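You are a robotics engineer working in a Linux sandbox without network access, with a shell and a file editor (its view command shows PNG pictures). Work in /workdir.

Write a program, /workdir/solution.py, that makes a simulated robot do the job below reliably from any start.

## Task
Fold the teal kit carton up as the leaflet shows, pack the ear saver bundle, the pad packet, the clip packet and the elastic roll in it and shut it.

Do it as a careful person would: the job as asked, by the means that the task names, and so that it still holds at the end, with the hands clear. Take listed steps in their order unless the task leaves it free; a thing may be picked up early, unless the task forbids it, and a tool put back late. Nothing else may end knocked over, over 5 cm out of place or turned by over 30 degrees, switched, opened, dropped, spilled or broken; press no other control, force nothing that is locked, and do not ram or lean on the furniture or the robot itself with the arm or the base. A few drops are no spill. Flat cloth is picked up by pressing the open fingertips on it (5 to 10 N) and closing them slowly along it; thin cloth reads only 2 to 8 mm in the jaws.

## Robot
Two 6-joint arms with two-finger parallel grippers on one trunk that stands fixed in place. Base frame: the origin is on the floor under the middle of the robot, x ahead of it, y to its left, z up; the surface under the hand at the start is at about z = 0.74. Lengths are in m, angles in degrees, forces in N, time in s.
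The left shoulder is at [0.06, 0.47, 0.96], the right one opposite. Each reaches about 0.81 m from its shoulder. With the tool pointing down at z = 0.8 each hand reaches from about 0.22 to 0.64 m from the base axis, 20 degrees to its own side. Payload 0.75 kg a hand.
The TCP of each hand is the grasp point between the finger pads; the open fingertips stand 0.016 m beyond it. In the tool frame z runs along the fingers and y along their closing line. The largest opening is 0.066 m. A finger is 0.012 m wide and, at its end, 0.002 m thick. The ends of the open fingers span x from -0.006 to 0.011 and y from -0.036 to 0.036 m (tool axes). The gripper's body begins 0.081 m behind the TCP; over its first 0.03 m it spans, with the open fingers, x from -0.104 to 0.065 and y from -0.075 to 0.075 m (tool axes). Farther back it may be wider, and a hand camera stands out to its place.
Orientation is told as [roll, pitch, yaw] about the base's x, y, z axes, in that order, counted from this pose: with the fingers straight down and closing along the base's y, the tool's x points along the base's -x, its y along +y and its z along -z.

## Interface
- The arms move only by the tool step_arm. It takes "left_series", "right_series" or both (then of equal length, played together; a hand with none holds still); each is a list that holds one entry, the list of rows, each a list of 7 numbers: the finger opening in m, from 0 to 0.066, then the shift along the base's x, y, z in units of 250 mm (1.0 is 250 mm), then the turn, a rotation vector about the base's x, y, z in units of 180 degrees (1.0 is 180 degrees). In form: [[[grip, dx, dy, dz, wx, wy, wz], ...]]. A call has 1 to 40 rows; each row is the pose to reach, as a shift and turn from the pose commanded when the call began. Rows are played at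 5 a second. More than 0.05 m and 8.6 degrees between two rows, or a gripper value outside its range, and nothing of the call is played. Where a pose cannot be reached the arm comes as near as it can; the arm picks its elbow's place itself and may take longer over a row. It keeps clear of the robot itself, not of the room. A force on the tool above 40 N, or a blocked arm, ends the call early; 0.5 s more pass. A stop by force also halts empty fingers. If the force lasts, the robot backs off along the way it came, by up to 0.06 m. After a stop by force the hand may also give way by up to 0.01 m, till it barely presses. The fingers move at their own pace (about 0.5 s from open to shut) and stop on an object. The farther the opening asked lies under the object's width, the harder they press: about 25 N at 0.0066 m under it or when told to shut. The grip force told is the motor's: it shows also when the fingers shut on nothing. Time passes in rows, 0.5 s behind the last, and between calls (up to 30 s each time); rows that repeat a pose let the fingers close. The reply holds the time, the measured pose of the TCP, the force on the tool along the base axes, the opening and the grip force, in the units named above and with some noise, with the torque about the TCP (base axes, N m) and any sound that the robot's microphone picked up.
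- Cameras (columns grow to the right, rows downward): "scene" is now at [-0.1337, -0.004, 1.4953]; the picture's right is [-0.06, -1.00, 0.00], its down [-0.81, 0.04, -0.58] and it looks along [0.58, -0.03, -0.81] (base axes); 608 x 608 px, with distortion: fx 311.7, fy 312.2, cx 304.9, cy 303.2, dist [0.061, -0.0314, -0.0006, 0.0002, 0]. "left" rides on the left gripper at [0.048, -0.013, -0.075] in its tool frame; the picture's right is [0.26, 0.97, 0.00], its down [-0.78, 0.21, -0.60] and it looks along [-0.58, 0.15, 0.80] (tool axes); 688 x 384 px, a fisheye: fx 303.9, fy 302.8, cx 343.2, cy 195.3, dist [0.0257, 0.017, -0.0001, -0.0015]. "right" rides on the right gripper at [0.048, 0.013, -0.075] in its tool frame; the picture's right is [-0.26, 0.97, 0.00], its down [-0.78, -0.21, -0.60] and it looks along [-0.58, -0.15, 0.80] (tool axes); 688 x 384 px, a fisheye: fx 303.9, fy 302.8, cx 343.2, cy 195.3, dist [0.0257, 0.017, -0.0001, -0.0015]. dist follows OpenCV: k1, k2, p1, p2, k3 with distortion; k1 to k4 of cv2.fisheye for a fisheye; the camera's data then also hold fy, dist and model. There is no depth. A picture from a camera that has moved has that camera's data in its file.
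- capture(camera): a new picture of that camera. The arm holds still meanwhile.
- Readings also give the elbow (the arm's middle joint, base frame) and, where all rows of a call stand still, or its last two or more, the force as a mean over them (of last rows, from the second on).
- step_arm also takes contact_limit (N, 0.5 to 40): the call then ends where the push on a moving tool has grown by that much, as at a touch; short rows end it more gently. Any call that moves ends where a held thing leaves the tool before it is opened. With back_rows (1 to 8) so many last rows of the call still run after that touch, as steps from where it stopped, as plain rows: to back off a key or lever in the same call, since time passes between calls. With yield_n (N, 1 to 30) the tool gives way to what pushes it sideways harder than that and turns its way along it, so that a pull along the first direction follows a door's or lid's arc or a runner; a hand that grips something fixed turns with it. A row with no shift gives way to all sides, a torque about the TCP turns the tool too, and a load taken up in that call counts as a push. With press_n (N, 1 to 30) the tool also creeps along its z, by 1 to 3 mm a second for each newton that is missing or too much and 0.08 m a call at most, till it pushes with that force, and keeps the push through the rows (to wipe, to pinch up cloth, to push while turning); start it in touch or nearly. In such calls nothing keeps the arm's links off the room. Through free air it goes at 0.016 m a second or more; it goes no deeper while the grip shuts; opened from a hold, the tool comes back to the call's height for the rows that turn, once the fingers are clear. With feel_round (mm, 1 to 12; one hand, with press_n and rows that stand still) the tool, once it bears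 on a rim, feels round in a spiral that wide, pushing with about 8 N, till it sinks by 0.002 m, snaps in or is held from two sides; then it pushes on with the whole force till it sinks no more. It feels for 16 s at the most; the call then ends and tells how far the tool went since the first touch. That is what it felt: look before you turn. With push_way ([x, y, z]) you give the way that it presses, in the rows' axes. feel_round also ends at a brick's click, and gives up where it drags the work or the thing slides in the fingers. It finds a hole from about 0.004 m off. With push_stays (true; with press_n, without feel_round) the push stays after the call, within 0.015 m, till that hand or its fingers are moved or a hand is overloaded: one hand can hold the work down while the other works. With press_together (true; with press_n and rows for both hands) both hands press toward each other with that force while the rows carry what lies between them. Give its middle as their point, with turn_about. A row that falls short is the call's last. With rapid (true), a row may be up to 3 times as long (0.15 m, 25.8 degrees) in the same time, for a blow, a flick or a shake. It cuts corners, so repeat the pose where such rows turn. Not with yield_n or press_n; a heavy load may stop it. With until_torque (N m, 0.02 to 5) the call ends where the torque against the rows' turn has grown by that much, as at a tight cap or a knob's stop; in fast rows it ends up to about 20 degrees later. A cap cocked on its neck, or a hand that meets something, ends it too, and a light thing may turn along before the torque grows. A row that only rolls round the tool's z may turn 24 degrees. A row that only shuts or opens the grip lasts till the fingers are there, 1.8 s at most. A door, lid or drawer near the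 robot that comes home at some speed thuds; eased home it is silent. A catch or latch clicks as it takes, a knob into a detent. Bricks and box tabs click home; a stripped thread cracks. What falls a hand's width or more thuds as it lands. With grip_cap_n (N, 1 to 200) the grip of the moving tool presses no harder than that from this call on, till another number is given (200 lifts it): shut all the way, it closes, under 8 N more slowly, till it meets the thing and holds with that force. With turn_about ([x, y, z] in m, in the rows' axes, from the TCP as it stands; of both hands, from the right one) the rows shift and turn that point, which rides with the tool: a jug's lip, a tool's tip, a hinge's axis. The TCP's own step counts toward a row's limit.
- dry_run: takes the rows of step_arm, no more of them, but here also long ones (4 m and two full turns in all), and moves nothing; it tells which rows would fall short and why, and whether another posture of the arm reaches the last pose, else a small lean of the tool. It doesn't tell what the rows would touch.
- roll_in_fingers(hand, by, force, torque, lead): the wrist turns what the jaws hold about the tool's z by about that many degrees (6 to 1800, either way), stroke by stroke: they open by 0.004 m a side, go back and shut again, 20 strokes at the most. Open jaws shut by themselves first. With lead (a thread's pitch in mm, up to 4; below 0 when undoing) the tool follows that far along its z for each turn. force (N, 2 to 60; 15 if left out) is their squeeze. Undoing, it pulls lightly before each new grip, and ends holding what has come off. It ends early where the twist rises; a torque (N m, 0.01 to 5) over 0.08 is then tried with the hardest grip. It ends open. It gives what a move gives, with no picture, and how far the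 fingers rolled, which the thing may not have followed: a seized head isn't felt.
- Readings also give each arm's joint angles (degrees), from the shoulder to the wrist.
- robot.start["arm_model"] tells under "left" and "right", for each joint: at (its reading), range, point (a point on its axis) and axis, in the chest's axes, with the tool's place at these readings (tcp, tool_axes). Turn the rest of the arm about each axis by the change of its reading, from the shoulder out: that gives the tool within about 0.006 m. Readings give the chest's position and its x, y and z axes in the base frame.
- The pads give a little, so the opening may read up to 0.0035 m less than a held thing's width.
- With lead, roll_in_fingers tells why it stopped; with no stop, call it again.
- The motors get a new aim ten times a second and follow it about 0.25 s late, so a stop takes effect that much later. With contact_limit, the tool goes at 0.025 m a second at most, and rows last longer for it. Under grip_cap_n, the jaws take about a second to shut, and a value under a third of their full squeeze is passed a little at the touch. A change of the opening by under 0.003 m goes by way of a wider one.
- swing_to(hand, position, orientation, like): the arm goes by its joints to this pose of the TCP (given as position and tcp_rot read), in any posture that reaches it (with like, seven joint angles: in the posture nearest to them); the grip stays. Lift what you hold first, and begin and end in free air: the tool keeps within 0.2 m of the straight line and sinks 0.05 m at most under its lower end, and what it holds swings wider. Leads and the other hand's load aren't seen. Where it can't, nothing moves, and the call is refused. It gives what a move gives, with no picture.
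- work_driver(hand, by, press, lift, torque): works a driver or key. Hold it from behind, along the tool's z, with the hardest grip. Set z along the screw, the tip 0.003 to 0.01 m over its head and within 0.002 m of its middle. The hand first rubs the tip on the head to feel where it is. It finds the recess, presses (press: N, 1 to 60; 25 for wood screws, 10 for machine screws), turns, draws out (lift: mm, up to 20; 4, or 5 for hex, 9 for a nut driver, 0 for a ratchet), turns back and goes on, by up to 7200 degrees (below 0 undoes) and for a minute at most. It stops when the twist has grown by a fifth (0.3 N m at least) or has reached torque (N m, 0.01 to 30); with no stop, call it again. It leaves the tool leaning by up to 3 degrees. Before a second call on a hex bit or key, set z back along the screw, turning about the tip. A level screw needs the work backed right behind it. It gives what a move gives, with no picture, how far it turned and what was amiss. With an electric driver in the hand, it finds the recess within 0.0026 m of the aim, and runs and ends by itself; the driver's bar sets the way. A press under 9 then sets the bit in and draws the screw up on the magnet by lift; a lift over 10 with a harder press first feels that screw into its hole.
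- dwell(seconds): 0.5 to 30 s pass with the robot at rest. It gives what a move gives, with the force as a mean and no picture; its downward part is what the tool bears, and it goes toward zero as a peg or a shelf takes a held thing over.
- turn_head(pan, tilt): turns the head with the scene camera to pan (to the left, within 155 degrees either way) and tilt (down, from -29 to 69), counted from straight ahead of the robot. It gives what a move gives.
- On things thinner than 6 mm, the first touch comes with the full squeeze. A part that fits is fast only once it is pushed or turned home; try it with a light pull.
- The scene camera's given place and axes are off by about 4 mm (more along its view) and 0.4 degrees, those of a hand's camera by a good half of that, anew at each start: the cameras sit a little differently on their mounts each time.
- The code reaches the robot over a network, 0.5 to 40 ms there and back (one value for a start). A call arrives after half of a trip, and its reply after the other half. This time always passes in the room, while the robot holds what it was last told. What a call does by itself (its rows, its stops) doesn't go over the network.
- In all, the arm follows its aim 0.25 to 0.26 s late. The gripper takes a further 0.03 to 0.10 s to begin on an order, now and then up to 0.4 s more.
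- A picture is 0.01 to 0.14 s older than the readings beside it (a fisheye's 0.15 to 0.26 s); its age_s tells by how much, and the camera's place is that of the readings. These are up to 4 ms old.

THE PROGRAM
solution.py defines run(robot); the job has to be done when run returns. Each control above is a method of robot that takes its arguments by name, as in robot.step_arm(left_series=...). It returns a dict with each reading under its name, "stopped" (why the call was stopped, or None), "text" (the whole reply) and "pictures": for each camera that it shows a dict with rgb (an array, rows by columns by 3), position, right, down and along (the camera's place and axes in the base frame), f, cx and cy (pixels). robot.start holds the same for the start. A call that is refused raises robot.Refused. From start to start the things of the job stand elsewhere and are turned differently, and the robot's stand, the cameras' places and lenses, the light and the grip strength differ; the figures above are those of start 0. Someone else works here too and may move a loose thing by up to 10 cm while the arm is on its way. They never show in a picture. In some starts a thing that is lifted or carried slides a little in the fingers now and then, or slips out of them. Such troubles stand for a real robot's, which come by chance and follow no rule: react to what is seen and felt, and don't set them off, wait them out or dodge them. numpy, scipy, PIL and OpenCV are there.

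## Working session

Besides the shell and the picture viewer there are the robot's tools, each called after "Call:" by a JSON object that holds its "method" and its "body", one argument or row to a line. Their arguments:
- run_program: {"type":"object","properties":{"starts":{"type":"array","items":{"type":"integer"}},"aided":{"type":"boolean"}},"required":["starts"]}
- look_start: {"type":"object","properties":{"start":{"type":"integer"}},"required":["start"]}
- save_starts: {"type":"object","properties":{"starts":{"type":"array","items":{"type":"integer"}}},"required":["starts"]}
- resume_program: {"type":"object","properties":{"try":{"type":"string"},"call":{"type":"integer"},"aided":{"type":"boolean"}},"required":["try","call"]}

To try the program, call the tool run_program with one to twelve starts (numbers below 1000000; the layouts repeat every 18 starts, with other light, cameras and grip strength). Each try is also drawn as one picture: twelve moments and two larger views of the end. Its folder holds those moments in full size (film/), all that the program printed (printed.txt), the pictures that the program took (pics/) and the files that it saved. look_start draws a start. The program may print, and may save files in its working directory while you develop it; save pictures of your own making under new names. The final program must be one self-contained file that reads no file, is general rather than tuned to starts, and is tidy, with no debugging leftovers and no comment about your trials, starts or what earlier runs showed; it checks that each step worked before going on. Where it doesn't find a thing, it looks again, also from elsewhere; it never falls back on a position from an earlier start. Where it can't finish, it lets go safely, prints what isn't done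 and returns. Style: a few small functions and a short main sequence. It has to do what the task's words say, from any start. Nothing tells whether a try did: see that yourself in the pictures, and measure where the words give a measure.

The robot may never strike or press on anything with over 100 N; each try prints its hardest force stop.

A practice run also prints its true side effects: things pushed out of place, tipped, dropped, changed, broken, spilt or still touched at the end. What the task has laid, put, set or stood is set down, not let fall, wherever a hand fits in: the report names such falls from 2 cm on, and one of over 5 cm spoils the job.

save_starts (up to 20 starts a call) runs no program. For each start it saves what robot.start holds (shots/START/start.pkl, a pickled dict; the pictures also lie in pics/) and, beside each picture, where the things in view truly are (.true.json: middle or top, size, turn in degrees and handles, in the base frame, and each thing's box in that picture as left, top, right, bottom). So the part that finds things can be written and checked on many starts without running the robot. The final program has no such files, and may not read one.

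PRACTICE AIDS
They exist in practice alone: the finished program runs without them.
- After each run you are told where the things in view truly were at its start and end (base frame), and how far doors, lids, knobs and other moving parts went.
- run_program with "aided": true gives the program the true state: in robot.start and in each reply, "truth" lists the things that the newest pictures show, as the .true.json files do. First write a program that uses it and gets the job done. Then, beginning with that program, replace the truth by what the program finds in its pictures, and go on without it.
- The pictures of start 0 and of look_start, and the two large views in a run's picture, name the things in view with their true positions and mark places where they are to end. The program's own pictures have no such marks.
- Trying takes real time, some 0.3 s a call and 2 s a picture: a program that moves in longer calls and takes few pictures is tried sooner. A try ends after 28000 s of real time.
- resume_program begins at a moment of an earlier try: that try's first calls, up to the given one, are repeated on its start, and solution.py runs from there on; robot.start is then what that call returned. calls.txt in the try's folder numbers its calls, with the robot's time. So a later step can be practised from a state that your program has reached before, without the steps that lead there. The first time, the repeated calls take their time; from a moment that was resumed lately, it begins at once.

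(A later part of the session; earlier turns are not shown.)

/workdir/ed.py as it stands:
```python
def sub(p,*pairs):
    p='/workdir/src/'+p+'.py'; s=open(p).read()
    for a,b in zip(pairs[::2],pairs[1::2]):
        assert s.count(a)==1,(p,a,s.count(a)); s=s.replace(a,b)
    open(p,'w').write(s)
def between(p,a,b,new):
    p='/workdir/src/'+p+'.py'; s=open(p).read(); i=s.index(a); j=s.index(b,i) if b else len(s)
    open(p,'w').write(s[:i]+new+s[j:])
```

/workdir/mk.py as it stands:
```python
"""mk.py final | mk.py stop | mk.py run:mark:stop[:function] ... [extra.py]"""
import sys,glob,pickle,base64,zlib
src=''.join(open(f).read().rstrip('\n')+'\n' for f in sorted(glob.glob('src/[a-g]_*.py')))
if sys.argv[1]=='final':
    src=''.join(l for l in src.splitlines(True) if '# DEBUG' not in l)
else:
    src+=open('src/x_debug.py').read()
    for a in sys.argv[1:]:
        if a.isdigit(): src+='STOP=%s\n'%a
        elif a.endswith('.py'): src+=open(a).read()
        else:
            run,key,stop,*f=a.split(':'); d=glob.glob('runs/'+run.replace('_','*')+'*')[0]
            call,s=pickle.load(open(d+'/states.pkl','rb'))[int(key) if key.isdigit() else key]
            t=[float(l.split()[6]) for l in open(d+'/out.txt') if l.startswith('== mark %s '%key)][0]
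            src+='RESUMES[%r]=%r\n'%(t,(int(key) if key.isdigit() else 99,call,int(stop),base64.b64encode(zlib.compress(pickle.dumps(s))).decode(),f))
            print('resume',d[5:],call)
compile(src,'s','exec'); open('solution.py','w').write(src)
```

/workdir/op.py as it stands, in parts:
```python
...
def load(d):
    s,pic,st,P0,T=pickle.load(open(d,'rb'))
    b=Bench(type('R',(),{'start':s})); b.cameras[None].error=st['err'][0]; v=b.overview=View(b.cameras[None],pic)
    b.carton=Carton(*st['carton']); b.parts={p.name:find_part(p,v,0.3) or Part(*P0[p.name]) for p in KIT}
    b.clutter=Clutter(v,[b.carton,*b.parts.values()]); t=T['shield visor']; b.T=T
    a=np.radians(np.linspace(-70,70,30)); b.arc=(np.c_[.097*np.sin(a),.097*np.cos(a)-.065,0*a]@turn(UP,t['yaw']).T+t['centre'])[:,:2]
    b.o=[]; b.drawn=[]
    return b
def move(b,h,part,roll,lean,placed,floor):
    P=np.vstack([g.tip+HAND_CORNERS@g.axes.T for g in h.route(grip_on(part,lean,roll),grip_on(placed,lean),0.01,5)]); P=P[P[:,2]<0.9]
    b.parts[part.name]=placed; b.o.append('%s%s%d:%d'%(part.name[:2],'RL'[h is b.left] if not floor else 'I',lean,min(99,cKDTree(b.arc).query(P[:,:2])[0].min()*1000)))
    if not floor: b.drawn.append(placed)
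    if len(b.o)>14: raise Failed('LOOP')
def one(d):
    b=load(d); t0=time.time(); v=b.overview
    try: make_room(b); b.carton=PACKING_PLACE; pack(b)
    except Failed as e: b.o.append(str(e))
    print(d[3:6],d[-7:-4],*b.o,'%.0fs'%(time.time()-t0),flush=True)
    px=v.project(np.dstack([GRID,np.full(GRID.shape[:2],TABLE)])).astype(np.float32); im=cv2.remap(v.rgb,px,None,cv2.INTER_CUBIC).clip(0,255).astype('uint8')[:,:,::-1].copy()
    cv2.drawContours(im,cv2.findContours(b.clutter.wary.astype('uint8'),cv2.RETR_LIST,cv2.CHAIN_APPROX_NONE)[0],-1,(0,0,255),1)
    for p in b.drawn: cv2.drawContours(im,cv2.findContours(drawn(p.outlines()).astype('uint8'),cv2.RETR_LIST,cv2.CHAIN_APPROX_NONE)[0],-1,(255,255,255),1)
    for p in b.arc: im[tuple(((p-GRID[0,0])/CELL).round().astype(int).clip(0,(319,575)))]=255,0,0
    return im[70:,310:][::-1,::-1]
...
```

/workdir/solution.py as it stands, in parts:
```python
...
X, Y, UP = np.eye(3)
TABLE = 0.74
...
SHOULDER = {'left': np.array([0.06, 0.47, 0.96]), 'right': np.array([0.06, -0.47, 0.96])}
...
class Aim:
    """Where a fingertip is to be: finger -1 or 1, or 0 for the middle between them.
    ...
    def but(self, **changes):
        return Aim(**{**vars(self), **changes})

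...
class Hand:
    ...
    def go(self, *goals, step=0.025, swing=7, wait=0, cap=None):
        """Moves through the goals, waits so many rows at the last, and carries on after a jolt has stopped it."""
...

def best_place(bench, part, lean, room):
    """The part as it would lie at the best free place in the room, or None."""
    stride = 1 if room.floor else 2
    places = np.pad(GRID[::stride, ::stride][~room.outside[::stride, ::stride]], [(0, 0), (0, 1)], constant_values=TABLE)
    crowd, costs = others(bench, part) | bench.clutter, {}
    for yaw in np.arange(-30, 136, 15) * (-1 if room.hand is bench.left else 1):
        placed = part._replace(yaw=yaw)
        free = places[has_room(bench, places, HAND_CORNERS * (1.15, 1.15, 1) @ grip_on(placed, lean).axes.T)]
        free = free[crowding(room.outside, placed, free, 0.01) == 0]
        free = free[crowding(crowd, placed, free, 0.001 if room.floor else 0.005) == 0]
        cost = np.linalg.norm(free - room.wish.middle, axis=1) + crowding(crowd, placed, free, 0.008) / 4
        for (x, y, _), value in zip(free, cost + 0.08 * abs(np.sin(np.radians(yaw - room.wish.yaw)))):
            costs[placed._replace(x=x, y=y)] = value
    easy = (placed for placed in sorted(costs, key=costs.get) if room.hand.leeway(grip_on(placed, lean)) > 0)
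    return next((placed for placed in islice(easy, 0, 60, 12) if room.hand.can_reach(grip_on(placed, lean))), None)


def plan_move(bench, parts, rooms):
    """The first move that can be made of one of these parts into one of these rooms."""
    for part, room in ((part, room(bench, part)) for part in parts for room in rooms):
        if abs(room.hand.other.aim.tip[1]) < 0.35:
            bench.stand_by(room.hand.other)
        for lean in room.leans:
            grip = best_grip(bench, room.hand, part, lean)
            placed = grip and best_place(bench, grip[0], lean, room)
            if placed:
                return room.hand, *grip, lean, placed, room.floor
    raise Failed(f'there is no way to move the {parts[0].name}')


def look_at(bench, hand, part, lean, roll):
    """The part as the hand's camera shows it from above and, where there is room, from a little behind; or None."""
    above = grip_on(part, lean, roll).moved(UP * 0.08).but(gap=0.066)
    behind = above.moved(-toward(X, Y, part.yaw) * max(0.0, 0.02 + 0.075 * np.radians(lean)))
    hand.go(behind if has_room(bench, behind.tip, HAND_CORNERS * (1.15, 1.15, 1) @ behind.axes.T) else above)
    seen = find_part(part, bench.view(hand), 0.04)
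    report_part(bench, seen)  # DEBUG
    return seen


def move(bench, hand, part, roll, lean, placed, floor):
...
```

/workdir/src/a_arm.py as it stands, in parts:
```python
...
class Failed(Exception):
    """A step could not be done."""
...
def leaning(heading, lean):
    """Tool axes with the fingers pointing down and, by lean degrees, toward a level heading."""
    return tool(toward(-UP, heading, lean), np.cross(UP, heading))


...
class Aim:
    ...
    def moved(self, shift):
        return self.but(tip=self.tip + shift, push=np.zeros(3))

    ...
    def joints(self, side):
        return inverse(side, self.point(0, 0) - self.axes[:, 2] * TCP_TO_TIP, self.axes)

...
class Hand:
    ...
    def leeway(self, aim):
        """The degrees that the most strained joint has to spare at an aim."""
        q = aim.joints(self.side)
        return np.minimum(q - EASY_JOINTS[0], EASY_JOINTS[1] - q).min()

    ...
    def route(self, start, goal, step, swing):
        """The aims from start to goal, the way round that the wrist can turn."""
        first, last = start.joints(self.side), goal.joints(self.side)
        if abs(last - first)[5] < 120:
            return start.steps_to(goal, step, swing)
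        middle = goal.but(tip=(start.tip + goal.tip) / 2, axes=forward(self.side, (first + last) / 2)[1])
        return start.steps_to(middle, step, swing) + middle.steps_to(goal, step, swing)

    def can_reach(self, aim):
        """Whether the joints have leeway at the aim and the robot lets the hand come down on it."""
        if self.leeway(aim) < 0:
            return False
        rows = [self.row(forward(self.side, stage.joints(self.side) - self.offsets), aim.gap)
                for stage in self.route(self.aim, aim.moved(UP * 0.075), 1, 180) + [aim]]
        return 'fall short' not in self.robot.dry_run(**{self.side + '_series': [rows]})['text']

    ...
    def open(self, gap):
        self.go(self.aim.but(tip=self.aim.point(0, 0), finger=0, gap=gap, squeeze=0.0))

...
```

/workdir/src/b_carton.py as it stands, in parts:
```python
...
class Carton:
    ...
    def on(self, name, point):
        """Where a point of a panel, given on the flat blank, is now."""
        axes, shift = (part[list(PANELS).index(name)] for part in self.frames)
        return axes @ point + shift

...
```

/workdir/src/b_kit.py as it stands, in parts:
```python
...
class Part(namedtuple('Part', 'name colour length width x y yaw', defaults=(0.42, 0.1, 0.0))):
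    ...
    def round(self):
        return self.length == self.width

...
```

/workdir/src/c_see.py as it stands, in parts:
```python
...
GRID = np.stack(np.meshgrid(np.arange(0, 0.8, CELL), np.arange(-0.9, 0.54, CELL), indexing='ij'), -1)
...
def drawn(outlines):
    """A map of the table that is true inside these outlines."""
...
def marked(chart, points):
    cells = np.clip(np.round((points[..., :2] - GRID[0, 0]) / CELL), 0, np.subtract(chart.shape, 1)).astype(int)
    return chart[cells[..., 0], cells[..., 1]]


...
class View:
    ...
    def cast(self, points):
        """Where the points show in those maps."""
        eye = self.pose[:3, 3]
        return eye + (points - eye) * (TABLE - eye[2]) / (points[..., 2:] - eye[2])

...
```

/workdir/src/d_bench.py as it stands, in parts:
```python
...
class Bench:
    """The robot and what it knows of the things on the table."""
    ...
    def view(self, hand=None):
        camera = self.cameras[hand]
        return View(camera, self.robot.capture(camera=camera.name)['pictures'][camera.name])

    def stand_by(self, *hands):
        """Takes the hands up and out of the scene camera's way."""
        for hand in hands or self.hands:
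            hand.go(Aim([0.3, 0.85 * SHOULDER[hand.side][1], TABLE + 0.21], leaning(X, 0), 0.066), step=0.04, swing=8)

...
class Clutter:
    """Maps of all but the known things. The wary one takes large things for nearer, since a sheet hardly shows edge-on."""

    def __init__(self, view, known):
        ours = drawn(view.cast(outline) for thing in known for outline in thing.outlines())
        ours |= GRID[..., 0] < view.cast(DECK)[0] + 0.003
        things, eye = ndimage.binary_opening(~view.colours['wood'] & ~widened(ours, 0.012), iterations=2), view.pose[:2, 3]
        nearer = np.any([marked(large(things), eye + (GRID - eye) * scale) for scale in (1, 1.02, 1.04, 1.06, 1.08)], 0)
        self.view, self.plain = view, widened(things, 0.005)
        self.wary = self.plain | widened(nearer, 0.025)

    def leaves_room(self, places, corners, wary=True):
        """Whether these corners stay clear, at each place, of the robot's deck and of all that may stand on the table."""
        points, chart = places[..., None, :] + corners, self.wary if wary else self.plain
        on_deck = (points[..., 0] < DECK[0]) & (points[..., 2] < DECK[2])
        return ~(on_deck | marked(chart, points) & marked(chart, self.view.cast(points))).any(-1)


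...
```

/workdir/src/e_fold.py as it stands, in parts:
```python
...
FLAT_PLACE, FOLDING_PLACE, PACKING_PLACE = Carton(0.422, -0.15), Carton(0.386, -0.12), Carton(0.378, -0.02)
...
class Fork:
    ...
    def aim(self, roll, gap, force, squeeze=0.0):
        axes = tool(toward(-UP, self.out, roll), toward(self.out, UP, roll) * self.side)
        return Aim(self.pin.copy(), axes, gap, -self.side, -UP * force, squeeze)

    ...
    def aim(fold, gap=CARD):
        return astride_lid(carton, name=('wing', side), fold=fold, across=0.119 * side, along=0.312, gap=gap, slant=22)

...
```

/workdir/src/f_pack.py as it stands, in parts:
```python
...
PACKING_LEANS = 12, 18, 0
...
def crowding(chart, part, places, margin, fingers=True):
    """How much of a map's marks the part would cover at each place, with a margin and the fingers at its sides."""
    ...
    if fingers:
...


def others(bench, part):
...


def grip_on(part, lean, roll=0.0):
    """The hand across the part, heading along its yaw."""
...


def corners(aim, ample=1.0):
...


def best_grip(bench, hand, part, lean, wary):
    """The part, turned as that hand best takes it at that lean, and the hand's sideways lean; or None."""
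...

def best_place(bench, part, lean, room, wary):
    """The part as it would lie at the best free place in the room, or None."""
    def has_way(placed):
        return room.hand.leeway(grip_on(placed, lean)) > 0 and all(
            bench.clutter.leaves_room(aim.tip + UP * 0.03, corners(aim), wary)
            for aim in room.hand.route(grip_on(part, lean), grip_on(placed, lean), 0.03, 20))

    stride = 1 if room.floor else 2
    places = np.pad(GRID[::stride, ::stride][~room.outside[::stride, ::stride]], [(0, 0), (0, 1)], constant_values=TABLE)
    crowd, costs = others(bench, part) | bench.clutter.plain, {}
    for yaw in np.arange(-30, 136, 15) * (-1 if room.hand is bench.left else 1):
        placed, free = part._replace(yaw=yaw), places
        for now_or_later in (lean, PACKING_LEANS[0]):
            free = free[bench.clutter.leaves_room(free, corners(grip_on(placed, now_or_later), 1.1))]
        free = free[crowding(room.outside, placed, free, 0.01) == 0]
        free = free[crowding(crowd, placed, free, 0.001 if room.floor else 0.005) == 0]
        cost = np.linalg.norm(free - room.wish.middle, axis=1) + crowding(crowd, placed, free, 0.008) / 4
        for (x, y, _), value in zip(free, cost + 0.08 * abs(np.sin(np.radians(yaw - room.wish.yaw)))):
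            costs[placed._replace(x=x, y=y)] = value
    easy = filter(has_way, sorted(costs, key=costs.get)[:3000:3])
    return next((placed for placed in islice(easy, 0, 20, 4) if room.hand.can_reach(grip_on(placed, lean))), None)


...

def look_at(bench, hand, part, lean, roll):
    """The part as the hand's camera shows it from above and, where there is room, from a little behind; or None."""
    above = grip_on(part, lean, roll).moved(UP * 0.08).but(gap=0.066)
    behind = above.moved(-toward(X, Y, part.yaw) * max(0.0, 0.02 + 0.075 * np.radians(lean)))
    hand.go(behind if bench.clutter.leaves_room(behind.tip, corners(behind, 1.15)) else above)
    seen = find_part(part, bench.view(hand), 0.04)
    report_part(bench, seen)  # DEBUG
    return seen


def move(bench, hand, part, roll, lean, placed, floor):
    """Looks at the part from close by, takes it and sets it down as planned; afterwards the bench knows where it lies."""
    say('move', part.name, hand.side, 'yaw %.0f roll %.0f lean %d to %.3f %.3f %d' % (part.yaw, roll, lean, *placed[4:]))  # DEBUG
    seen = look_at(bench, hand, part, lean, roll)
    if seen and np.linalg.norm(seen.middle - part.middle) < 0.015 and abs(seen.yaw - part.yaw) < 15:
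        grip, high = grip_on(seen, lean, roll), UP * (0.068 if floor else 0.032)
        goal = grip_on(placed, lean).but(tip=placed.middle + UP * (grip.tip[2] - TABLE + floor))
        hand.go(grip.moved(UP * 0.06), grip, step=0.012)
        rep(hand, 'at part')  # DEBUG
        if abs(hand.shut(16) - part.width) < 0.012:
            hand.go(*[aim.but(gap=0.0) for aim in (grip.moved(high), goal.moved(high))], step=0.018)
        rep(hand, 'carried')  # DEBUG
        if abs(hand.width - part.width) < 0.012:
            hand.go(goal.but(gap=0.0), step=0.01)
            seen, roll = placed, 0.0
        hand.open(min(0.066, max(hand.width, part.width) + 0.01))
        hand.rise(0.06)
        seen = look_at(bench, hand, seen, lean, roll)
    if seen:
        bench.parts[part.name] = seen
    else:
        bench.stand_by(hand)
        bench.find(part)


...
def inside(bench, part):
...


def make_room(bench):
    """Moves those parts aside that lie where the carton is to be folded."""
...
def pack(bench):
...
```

```bash
cd /workdir && grep -n "PACKING_PLACE" src/*.py | head -3; cat > t1.py <<'EOF'
import sys; sys.argv=sys.argv[:1]
exec(open('op.py').read().split("if __name__=='__main__'")[0])
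b=load('ov/107_start110.pkl')
try: make_room(b); b.carton=PACKING_PLACE; pack(b)
except Failed as e: pass
for p in b.parts.values(): print(p)
p=b.parts['elastic roll']; room=inside(b,p)
for wary,lean in product((True,False),room.leans):
    g=best_grip(b,b.left,p,lean,wary); print(wary,lean,g and (g[0].yaw,g[1]))
    if g:
        places = np.pad(GRID[~room.outside], [(0, 0), (0, 1)], constant_values=TABLE)
        crowd=others(b,p)|b.clutter.plain
        for yaw in -np.arange(-30,136,15):
            placed, free = p._replace(yaw=yaw), places; n=[len(free)]
            free = free[b.clutter.leaves_room(free, corners(grip_on(placed, lean), 1.1))]; n+=[len(free)]
            free = free[crowding(room.outside, placed, free, 0.01) == 0]; n+=[len(free)]
            free = free[crowding(crowd, placed, free, 0.001) == 0]; n+=[len(free)]
            print('  ',yaw,n,end='')
        print()
EOF
python3 t1.py
```

```text
src/e_fold.py:60:FLAT_PLACE, FOLDING_PLACE, PACKING_PLACE = Carton(0.422, -0.15), Carton(0.386, -0.12), Carton(0.378, -0.02)
src/e_fold.py:314:            bench.carton = PACKING_PLACE.folded({**carton.folds, 'front': 90, 'top': 80, 'inner': 100})
src/f_pack.py:155:        bring(bench, PACKING_PLACE, 0.035)
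Part(name='ear saver bundle', colour='purple', length=0.12, width=0.024, x=np.float64(0.3775), y=np.float64(0.029999999999980154), yaw=np.int64(0))
Part(name='pad packet', colour='yellow', length=0.08, width=0.048, x=np.float64(0.4175), y=np.float64(-0.03750000000001841), yaw=np.int64(-90))
Part(name='clip packet', colour='green', length=0.056, width=0.04, x=np.float64(0.335), y=np.float64(-0.06250000000001787), yaw=np.int64(-135))
Part(name='elastic roll', colour='black', length=0.05, width=0.05, x=np.float64(0.4), y=np.float64(0.17499999999997706), yaw=np.int64(-90))
True 12 (np.int64(320), np.float64(0.0))
   30 [5775, 5775, 1209, 0]   15 [5775, 5775, 1333, 0]   0 [5775, 5775, 1715, 0]   -15 [5775, 5775, 1333, 0]   -30 [5775, 5775, 1209, 0]   -45 [5775, 5775, 1155, 0]   -60 [5775, 5700, 1221, 0]   -75 [5775, 5775, 1353, 0]   -90 [5775, 5775, 1739, 0]   -105 [5775, 5775, 1353, 0]   -120 [5775, 5775, 1221, 0]   -135 [5775, 5775, 1155, 0]
True 18 (np.int64(320), np.float64(0.0))
   30 [5775, 5700, 1209, 0]   15 [5775, 5625, 1333, 0]   0 [5775, 5700, 1715, 0]   -15 [5775, 5625, 1333, 0]   -30 [5775, 5700, 1209, 0]   -45 [5775, 5625, 1155, 0]   -60 [5775, 5550, 1221, 0]   -75 [5775, 5700, 1353, 0]   -90 [5775, 5775, 1739, 0]   -105 [5775, 5775, 1353, 0]   -120 [5775, 5775, 1221, 0]   -135 [5775, 5775, 1155, 0]
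True 0 (np.int64(320), np.float64(0.0))
   30 [5775, 5775, 1209, 0]   15 [5775, 5775, 1333, 0]   0 [5775, 5775, 1715, 0]   -15 [5775, 5775, 1333, 0]   -30 [5775, 5775, 1209, 0]   -45 [5775, 5775, 1155, 0]   -60 [5775, 5775, 1221, 0]   -75 [5775, 5775, 1353, 0]   -90 [5775, 5775, 1739, 0]   -105 [5775, 5775, 1353, 0]   -120 [5775, 5775, 1221, 0]   -135 [5775, 5775, 1155, 0]
False 12 (np.int64(320), np.float64(0.0))
   30 [5775, 5775, 1209, 0]   15 [5775, 5775, 1333, 0]   0 [5775, 5775, 1715, 0]   -15 [5775, 5775, 1333, 0]   -30 [5775, 5775, 1209, 0]   -45 [5775, 5775, 1155, 0]   -60 [5775, 5700, 1221, 0]   -75 [5775, 5775, 1353, 0]   -90 [5775, 5775, 1739, 0]   -105 [5775, 5775, 1353, 0]   -120 [5775, 5775, 1221, 0]   -135 [5775, 5775, 1155, 0]
False 18 (np.int64(320), np.float64(0.0))
   30 [5775, 5700, 1209, 0]   15 [5775, 5625, 1333, 0]   0 [5775, 5700, 1715, 0]   -15 [5775, 5625, 1333, 0]   -30 [5775, 5700, 1209, 0]   -45 [5775, 5625, 1155, 0]   -60 [5775, 5550, 1221, 0]   -75 [5775, 5700, 1353, 0]   -90 [5775, 5775, 1739, 0]   -105 [5775, 5775, 1353, 0]   -120 [5775, 5775, 1221, 0]   -135 [5775, 5775, 1155, 0]
False 0 (np.int64(320), np.float64(0.0))
   30 [5775, 5775, 1209, 0]   15 [5775, 5775, 1333, 0]   0 [5775, 5775, 1715, 0]   -15 [5775, 5775, 1333, 0]   -30 [5775, 5775, 1209, 0]   -45 [5775, 5775, 1155, 0]   -60 [5775, 5775, 1221, 0]   -75 [5775, 5775, 1353, 0]   -90 [5775, 5775, 1739, 0]   -105 [5775, 5775, 1353, 0]   -120 [5775, 5775, 1221, 0]   -135 [5775, 5775, 1155, 0]
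```

```bash
cd /workdir && cat > t2.py <<'EOF'
from ed import *
between('f_pack','def best_place','def look_at','''def best_place(bench, part, lean, room):
    """The part as it would lie at the best free place in the room, or None."""
    stride = 1 if room.floor else 2
    places = np.pad(GRID[::stride, ::stride][~room.outside[::stride, ::stride]], [(0, 0), (0, 1)], constant_values=TABLE)
    crowd, costs = others(bench, part) | bench.clutter.plain, {}
    for yaw in np.arange(-30, 136, 15) * (-1 if room.hand is bench.left else 1):
        placed, free = part._replace(yaw=yaw), places
        for now_or_later in (lean, PACKING_LEANS[0]):
            free = free[bench.clutter.leaves_room(free, corners(grip_on(placed, now_or_later), 1.1))]
        free = free[crowding(room.outside, placed, free, 0.01) == 0]
        free = free[crowding(crowd, placed, free, 0.001 if room.floor else 0.005) == 0]
        cost = np.linalg.norm(free - room.wish.middle, axis=1) + crowding(crowd, placed, free, 0.008) / 4
        for (x, y, _), value in zip(free, cost + 0.08 * abs(np.sin(np.radians(yaw - room.wish.yaw)))):
            costs[placed._replace(x=x, y=y)] = value
    easy = (placed for placed in sorted(costs, key=costs.get) if room.hand.leeway(grip_on(placed, lean)) > 0)
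    return next((placed for placed in islice(easy, 0, 60, 12) if room.hand.can_reach(grip_on(placed, lean))), None)


def plan_move(bench, parts, rooms):
    """The first move that can be made of one of these parts into one of these rooms."""
    for part, room in ((part, room(bench, part)) for part in parts for room in rooms):
        if abs(room.hand.other.aim.tip[1]) < 0.35:
            bench.stand_by(room.hand.other)
        for wary, lean in product((True, False), room.leans):
            grip = best_grip(bench, room.hand, part, lean, wary)
            placed = grip and best_place(bench, grip[0], lean, room)
            if placed:
                return room.hand, *grip, lean, placed, room.floor
    raise Failed(f'there is no way to move the {parts[0].name}')


def clear_way(bench, hand, start, goal):
    """The lowest way to the goal that keeps the hand off the clutter: it turns on the way, at the end or at the start."""
    for height in (0, 0.04, 0.08, 0.12):
        first, last = start.moved(UP * height), goal.moved(UP * height)
        for between in (last, last.but(axes=first.axes), first.but(axes=last.axes)):
            aims = hand.route(first, between, 0.03, 20) + hand.route(between, last, 0.03, 20)
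            if all(hand.leeway(aim) > -3 and bench.clutter.leaves_room(aim.tip, corners(aim)) for aim in aims):
                return first, between, last, goal
    return start.moved(UP * 0.06), goal.moved(UP * 0.06), goal


''')
sub('f_pack','''    hand.go(behind if bench.clutter.leaves_room(behind.tip, corners(behind, 1.15)) else above)
''','''    hand.go(*clear_way(bench, hand, hand.aim, behind if bench.clutter.leaves_room(behind.tip, corners(behind, 1.15)) else above))
''','''hand.go(*[aim.but(gap=0.0) for aim in (grip.moved(high), goal.moved(high))], step=0.018)''',
'''hand.go(*[aim.but(gap=0.0) for aim in clear_way(bench, hand, grip.moved(high), goal.moved(high))], step=0.018)''')
s=open('op.py').read()
a=s.index('def move('); b=s.index('def one(')
s=s[:a]+'''def move(b,h,part,roll,lean,placed,floor):
    high=UP*(0.068 if floor else 0.032); g=grip_on(part,lean,roll); o=''; P=[]
    for st,en in ((h.aim,g.moved(UP*.08)),(g.moved(high),grip_on(placed,lean).moved(high))):
        W=clear_way(b,h,st,en); k='' if len(W)==4 and W[1] is W[2] else '!' if len(W)==3 else 'e' if W[1].tip is W[2].tip else 's'
        o+='/'+k+('%d'%round((W[0].tip-st.tip)[2]*100)).strip('0'); W=[st,*W]
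        P+=[g_.tip+corners(g_) for u,v in zip(W,W[1:]) for g_ in h.route(u,v,0.01,5)]
    P=np.vstack(P+[g_.tip+corners(g_) for g_ in (g,grip_on(placed,lean))]); P=P[P[:,2]<0.9]; h.aim=grip_on(placed,lean).moved(UP*.08)
    b.parts[part.name]=placed; b.o.append('%s%s%d:%d%s'%(part.name[:2],'RL'[h is b.left] if not floor else 'I',lean,min(99,cKDTree(b.arc).query(P[:,:2])[0].min()*1000),o.replace('//','')))
    b.drawn.append(placed)
    if len(b.o)>14: raise Failed('LOOP')
def sb(b,*hs):
    for h in hs or b.hands: h.aim=Aim([0.3, 0.85 * SHOULDER[h.side][1], TABLE + 0.21], leaning(X, 0), 0.066)
Bench.stand_by=sb
'''+s[b:].replace('t0=time.time();','t0=time.time(); sb(b);')
open('op.py','w').write(s)
EOF
python3 t2.py; time python3 op.py 101 107
```

```text
101 111 paL0:81/!6/ elL0:63 eaL0:99 eaI12:96/!6/ paI12:65 clI12:24 elI12:48 11s
101 117 elL10:99/!6/!6 eaL0:99 eaI12:99/!6/ paI12:45 clI12:99 elI12:99 12s
101 109 paR0:99 elL0:74/!6/ eaL0:31 paL0:46 clL10:82 eaI12:30/!6/ paI12:64 clI12:99 elI12:75 14s
101 120 clR40:99 elL20:48/!6/ paL0:59!6 eaL0:89/4/ clL0:54/s/ eaI12:99/!6/e paI12:59/!6/!6 clI12:43 elI12:71 14s
101 122 paL30:32/!6/!6 elL0:39/e/ clL0:54/!6/ eaL0:83 eaI12:99/!6/ paI12:39 clI12:43 elI12:87/!6/!6 10s
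101 123 elL30:82/!6/ paL0:94/!6/ clL0:99 eaI12:99/!6/ paI12:78 clI12:99 elI12:99 10s
107 112 paL10:61/!6/ elL0:61 clL0:99 eaI12:60/!6/ paI12:59 clI12:99 elI12:48 10s
107 110 paL20:27/!6/ elL-12:60 clL0:32 eaL0:73/e/ eaI12:99/!6/ paI12:29 clI12:54/!6/ elI12:59 11s
107 114 elL30:99/12/ eaI12:99/12/ paI12:99 clI12:41 elI12:99 9s
107 113 clL30:53/!6/ paL0:33 elL0:50 eaL0:624 eaI12:92/!6/ paI12:35 clI12:14 elI12:99 11s
107 115 paL0:99 elL0:99 eaI12:99 paI12:99 clI12:91 elI12:99 11s
107 116 clL30:23/!6/!6 elL0:71/!6/ eaL0:94 paL10:44/!6/s12 eaI12:95/!6/ paI12:45 clI12:54/4/ elI12:99 12s
107 117 elL10:99/!6/!6 eaL0:99 eaI12:99/!6/ paI12:44 clI12:99 elI12:99 11s
107 118 elL20:80/!6/!6 clL-12:90 eaI12:99/!6/ paI12:99 clI12:99 elI12:91 11s
107 121 clR40:99/!6/!6 paR10:99 elL0:75/!6/ paL0:36 eaL0:36/!6/ clL0:52 eaI12:46/!6/ paI12:67/!6/ clI12:99/!6/!6 elI12:94/!6/e 12s
107 122 paL20:40/!6/!6 elL0:55/e/ clL0:54/!6/ eaL0:83 eaI12:99/!6/e paI12:39 clI12:43 elI12:87/!6/!6 12s
107 124 elL0:99/4/ eaL0:99 eaI12:99/4/ paI12:99 clI12:60 elI12:95 7s
107 125 clL0:99/!6/ eaL0:99 eaI12:99/!6/ paI12:99 clI12:99 elI12:99 7s
real	0m56.720s
user	1m41.864s
sys	0m7.249s
```

```bash
cd /workdir && cat > t1.py <<'EOF'
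import sys; sys.argv=sys.argv[:1]
exec(open('op.py').read().split("if __name__=='__main__'")[0])
cw=clear_way
def clear_way(bench,hand,start,goal):
    W=cw(bench,hand,start,goal)
    if len(W)==3:
        print(len(bench.o),start.tip.round(2),goal.tip.round(2),start.joints(hand.side).round(),goal.joints(hand.side).round())
        for height in (0, 0.04, 0.08, 0.12):
            first, last = start.moved(UP * height), goal.moved(UP * height)
            for between in (last, last.but(axes=first.axes), first.but(axes=last.axes)):
                aims = hand.route(first, between, 0.03, 20) + hand.route(between, last, 0.03, 20)
                print('   %d/%d'%(min(hand.leeway(a) for a in aims),sum(~bench.clutter.leaves_room(aim.tip, corners(aim)) for aim in aims)),end='')
            print(' |',end='')
        print()
    return W
for d in ['ov/107_start122.pkl','ov/107_start117.pkl']:
    b=load(d); sb(b)
    make_room(b); b.carton=PACKING_PLACE; pack(b); print(b.o)
EOF
python3 t1.py
```

```text
0 [0.3  0.4  0.95] [ 0.52 -0.01  0.83] [-16. -17. 127.   0.  71. -16.] [-42.  58.  40. -13.  61.  67.]
   7/8   -16/8   6/15 |   4/8   -16/8   4/15 |   -5/8   -16/8   -5/15 |   -16/8   -16/8   -16/15 |
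0 [ 0.52 -0.01  0.78] [0.4  0.21 0.78] [-42.  61.  42. -14.  55.  69.] [-29.  26. 113. -31.  36.  85.]
   11/1   9/1   -16/1 |   14/3   14/2   -16/2 |   17/1   18/2   -16/1 |   16/3   18/3   -16/2 |
2 [0.35 0.28 0.82] [0.43 0.13 0.82] [-33.  12. 120.  -0.  48.  12.] [-43.  36.  78.  -0.  65.  39.]
   27/2   27/2   22/2 |   30/2   30/1   24/3 |   33/2   33/2   28/5 |   36/2   36/2   32/5 |
4 [0.3  0.4  0.95] [0.32 0.18 0.82] [-16. -17. 127.   0.  71. -16.] [-42.  16. 115. -15.  45.  73.]
   13/6   15/9   13/13 |   19/7   20/12   19/13 |   24/7   27/12   25/13 |   31/7   30/13   26/13 |
7 [ 0.34 -0.08  0.82] [0.35 0.28 0.82] [-61.  53.  47.  -6.  69.  31.] [-32.   6. 130.  -1.  32.   4.]
   12/3   12/2   12/1 |   14/5   14/8   12/4 |   18/6   18/8   5/4 |   14/6   13/9   -9/5 |
7 [0.35 0.28 0.81] [ 0.34 -0.02  0.81] [-32.   8. 131.  -1.  29.   4.] [-58.  42.  71.  -8.  57.  36.]
   14/2   14/1   12/1 |   16/3   16/2   14/5 |   20/4   20/2   17/6 |   24/4   24/4   22/8 |
['paL20:40/!6/!6', 'elL0:55/e/', 'clL0:54/!6/', 'eaL0:83', 'eaI12:99/!6/e', 'paI12:39', 'clI12:43', 'elI12:87/!6/!6']
0 [0.3  0.4  0.95] [0.58 0.09 0.83] [-16. -17. 127.   0.  71. -16.] [-39.  59.  35.   7.  70.  29.]
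   5/5   -16/9   3/6 |   -1/5   -16/9   -1/6 |   -16/5   -16/8   -16/6 |   -16/4   -16/7   -16/3 |
0 [0.58 0.09 0.78] [0.5  0.16 0.78] [-39.  62.  39.   7.  63.  28.] [-32.  44.  75. -10.  56.  63.]
   10/2   12/1   -16/4 |   13/2   15/1   -16/4 |   15/2   17/1   -16/4 |   10/2   15/1   -16/4 |
2 [0.3  0.4  0.95] [0.43 0.18 0.82] [-16. -17. 127.   0.  71. -16.] [-34.  28.  95. -13.  51.  64.]
   16/2   17/2   12/6 |   22/1   22/1   18/6 |   28/1   29/1   25/6 |   31/1   30/1   29/3 |
['elL10:99/!6/!6', 'eaL0:99', 'eaI12:99/!6/', 'paI12:44', 'clI12:99', 'elI12:99']
```

```bash
cd /workdir && cat > t2.py <<'EOF'
from ed import *
sub('d_bench','''        return ~(on_deck | marked(chart, points) & marked(chart, self.view.cast(points))).any(-1)
''','''        in_clutter = (points[..., 2] < TABLE + self.TALLEST) & marked(chart, points) & marked(chart, self.view.cast(points))
        return ~(on_deck | in_clutter).any(-1)
''','''since a sheet hardly shows edge-on."""
''','''since a sheet hardly shows edge-on."""
    TALLEST = 0.18
''')
EOF
python3 t2.py; time python3 op.py 101 107
```

```text
101 111 paL0:81 elL0:63 eaL0:99 eaI12:96 paI12:65 clI12:24 elI12:48 11s
101 117 elL10:99/4/8 eaL0:99 eaI12:99 paI12:45 clI12:99 elI12:99 11s
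101 109 paR0:99 elL0:74 eaL0:31 paL0:46 clL10:82 eaI12:30/4/ paI12:64 clI12:99 elI12:75 13s
101 120 clR40:99 elL20:48 paL0:5912 eaL0:89/4/ clL0:54 eaI12:99/e/e paI12:59/4/4 clI12:43 elI12:71 15s
101 123 elL30:82 paL0:94/!6/ clL0:99 eaI12:96 paI12:78 clI12:99 elI12:99 9s
101 122 paL30:4012 elL0:39/e/ clL0:54/8/ eaL0:83 eaI12:99 paI12:39 clI12:43 elI12:87 11s
107 110 paL20:27/4/ elL-12:60 clL0:32 eaL0:73/e/ eaI12:99 paI12:29 clI12:54/4/ elI12:59 11s
107 112 paL10:61 elL0:61 clL0:99 eaI12:60 paI12:59 clI12:99 elI12:48 10s
107 113 clL30:53 paL0:33 elL0:50 eaL0:624 eaI12:92 paI12:35 clI12:14 elI12:99 11s
107 114 elL30:99 eaI12:99 paI12:99 clI12:41 elI12:99 9s
107 116 clL30:54/4/e8 elL0:71/!6/ eaL0:94 paL10:44/8/8 eaI12:95 paI12:45 clI12:54/4/ elI12:99 10s
107 115 paL0:99 elL0:99 eaI12:99 paI12:99 clI12:91 elI12:99 11s
107 117 elL10:99/4/8 eaL0:99 eaI12:99 paI12:44 clI12:99 elI12:99 10s
107 118 elL20:80/4/8 clL-12:90 eaI12:99 paI12:99 clI12:99 elI12:91 11s
107 122 paL20:4012 elL0:55/e/ clL0:54/8/ eaL0:83 eaI12:99 paI12:39 clI12:43 elI12:87 10s
107 121 clR40:99/8/12 paR10:99 elL0:75 paL0:36 eaL0:36/4/ clL0:52 eaI12:46 paI12:67/e4/ clI12:99 elI12:94 12s
107 124 elL0:99 eaL0:99 eaI12:99 paI12:99 clI12:60 elI12:95 7s
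107 125 clL0:99 eaL0:99 eaI12:99 paI12:99 clI12:99 elI12:99 6s
real	0m53.068s
user	1m37.020s
sys	0m6.891s
```

View /workdir/pics/a.png

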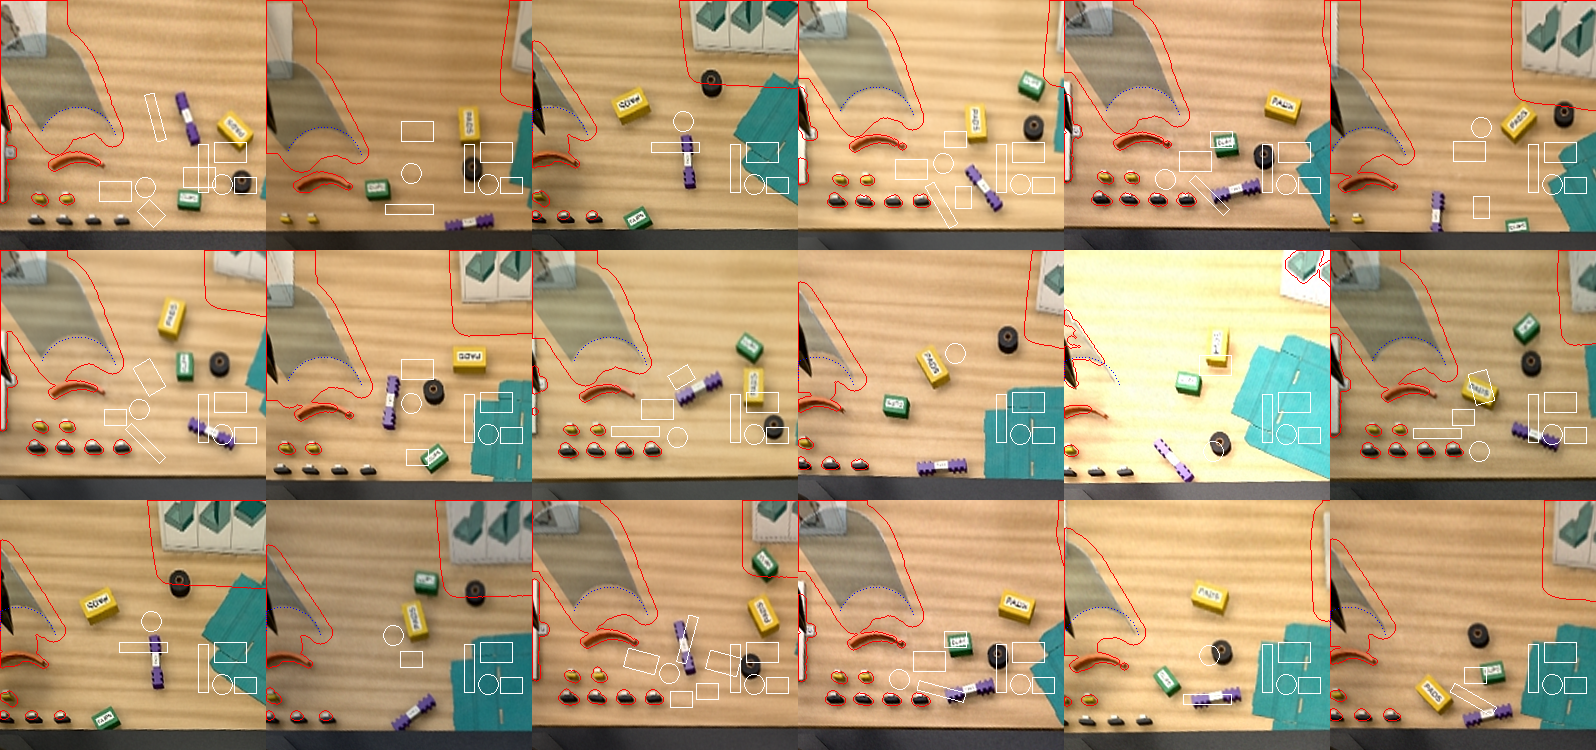

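```bash
cd /workdir && cat > t2.py <<'EOF'
from ed import *
sub('f_pack','''    for height in (0, 0.04, 0.08, 0.12):
''','''    wary = all(bench.clutter.leaves_room(aim.tip, corners(aim)) for aim in (start, goal))
    for height in (0, 0.04, 0.08, 0.12):
''','''bench.clutter.leaves_room(aim.tip, corners(aim)) for aim in aims''','''bench.clutter.leaves_room(aim.tip, corners(aim), wary) for aim in aims''',
'''    return start.moved(UP * 0.06), goal.moved(UP * 0.06), goal''','''    return start.moved(UP * 0.04), goal.moved(UP * 0.04), goal''')
EOF
python3 t2.py; sed -i "s#o.replace('//','')#o.rstrip('/')#" op.py; python3 op.py 101 107; python3 mk.py 99
```

```text
101 111 paL0:81 elL0:63 eaL0:99 eaI12:96 paI12:65 clI12:24 elI12:48 10s
101 117 elL10:99 eaL0:99 eaI12:99 paI12:45 clI12:99 elI12:99 10s
101 109 paR0:99 elL0:74 eaL0:31 paL0:46 clL10:82 eaI12:30/4 paI12:64 clI12:99 elI12:75 12s
101 120 clR40:99 elL20:48 paL0:36 eaL0:89/4 clL0:54 eaI12:99/e/e paI12:59/4/4 clI12:43 elI12:71 13s
101 122 paL30:40//12 elL0:39/e clL0:54/8 eaL0:83 eaI12:99 paI12:39 clI12:43 elI12:87 10s
101 123 elL30:82 paL0:94/!4 clL0:99 eaI12:96 paI12:78 clI12:99 elI12:99 10s
107 112 paL10:61 elL0:61 clL0:99 eaI12:60 paI12:59 clI12:99 elI12:48 9s
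107 110 paL20:27/4 elL-12:60 clL0:32 eaL0:73/e eaI12:99 paI12:29 clI12:54/4 elI12:59 11s
107 114 elL30:99 eaI12:99 paI12:99 clI12:41 elI12:99 9s
107 113 clL30:53 paL0:33 elL0:50 eaL0:62//4 eaI12:92 paI12:35 clI12:14 elI12:99 11s
107 115 paL0:99 elL0:99 eaI12:99 paI12:99 clI12:91 elI12:99 10s
107 116 clL30:54/4/e8 elL0:71/!4 eaL0:94 paL10:44/8/8 eaI12:95 paI12:45 clI12:54/4 elI12:99 11s
107 117 elL10:99 eaL0:99 eaI12:99 paI12:44 clI12:99 elI12:99 10s
107 118 elL20:80 clL-12:90 eaI12:99 paI12:99 clI12:99 elI12:91 11s
107 121 clR40:99 paR10:99 elL0:75 paL0:36 eaL0:36/4 clL0:52 eaI12:46 paI12:67/e4 clI12:99 elI12:94 11s
107 122 paL20:40//12 elL0:55/e clL0:54/8 eaL0:83 eaI12:99 paI12:39 clI12:43 elI12:87 10s
107 124 elL0:99 eaL0:99 eaI12:99 paI12:99 clI12:60 elI12:95 6s
107 125 clL0:99 eaL0:99 eaI12:99 paI12:99 clI12:99 elI12:99 6s
```

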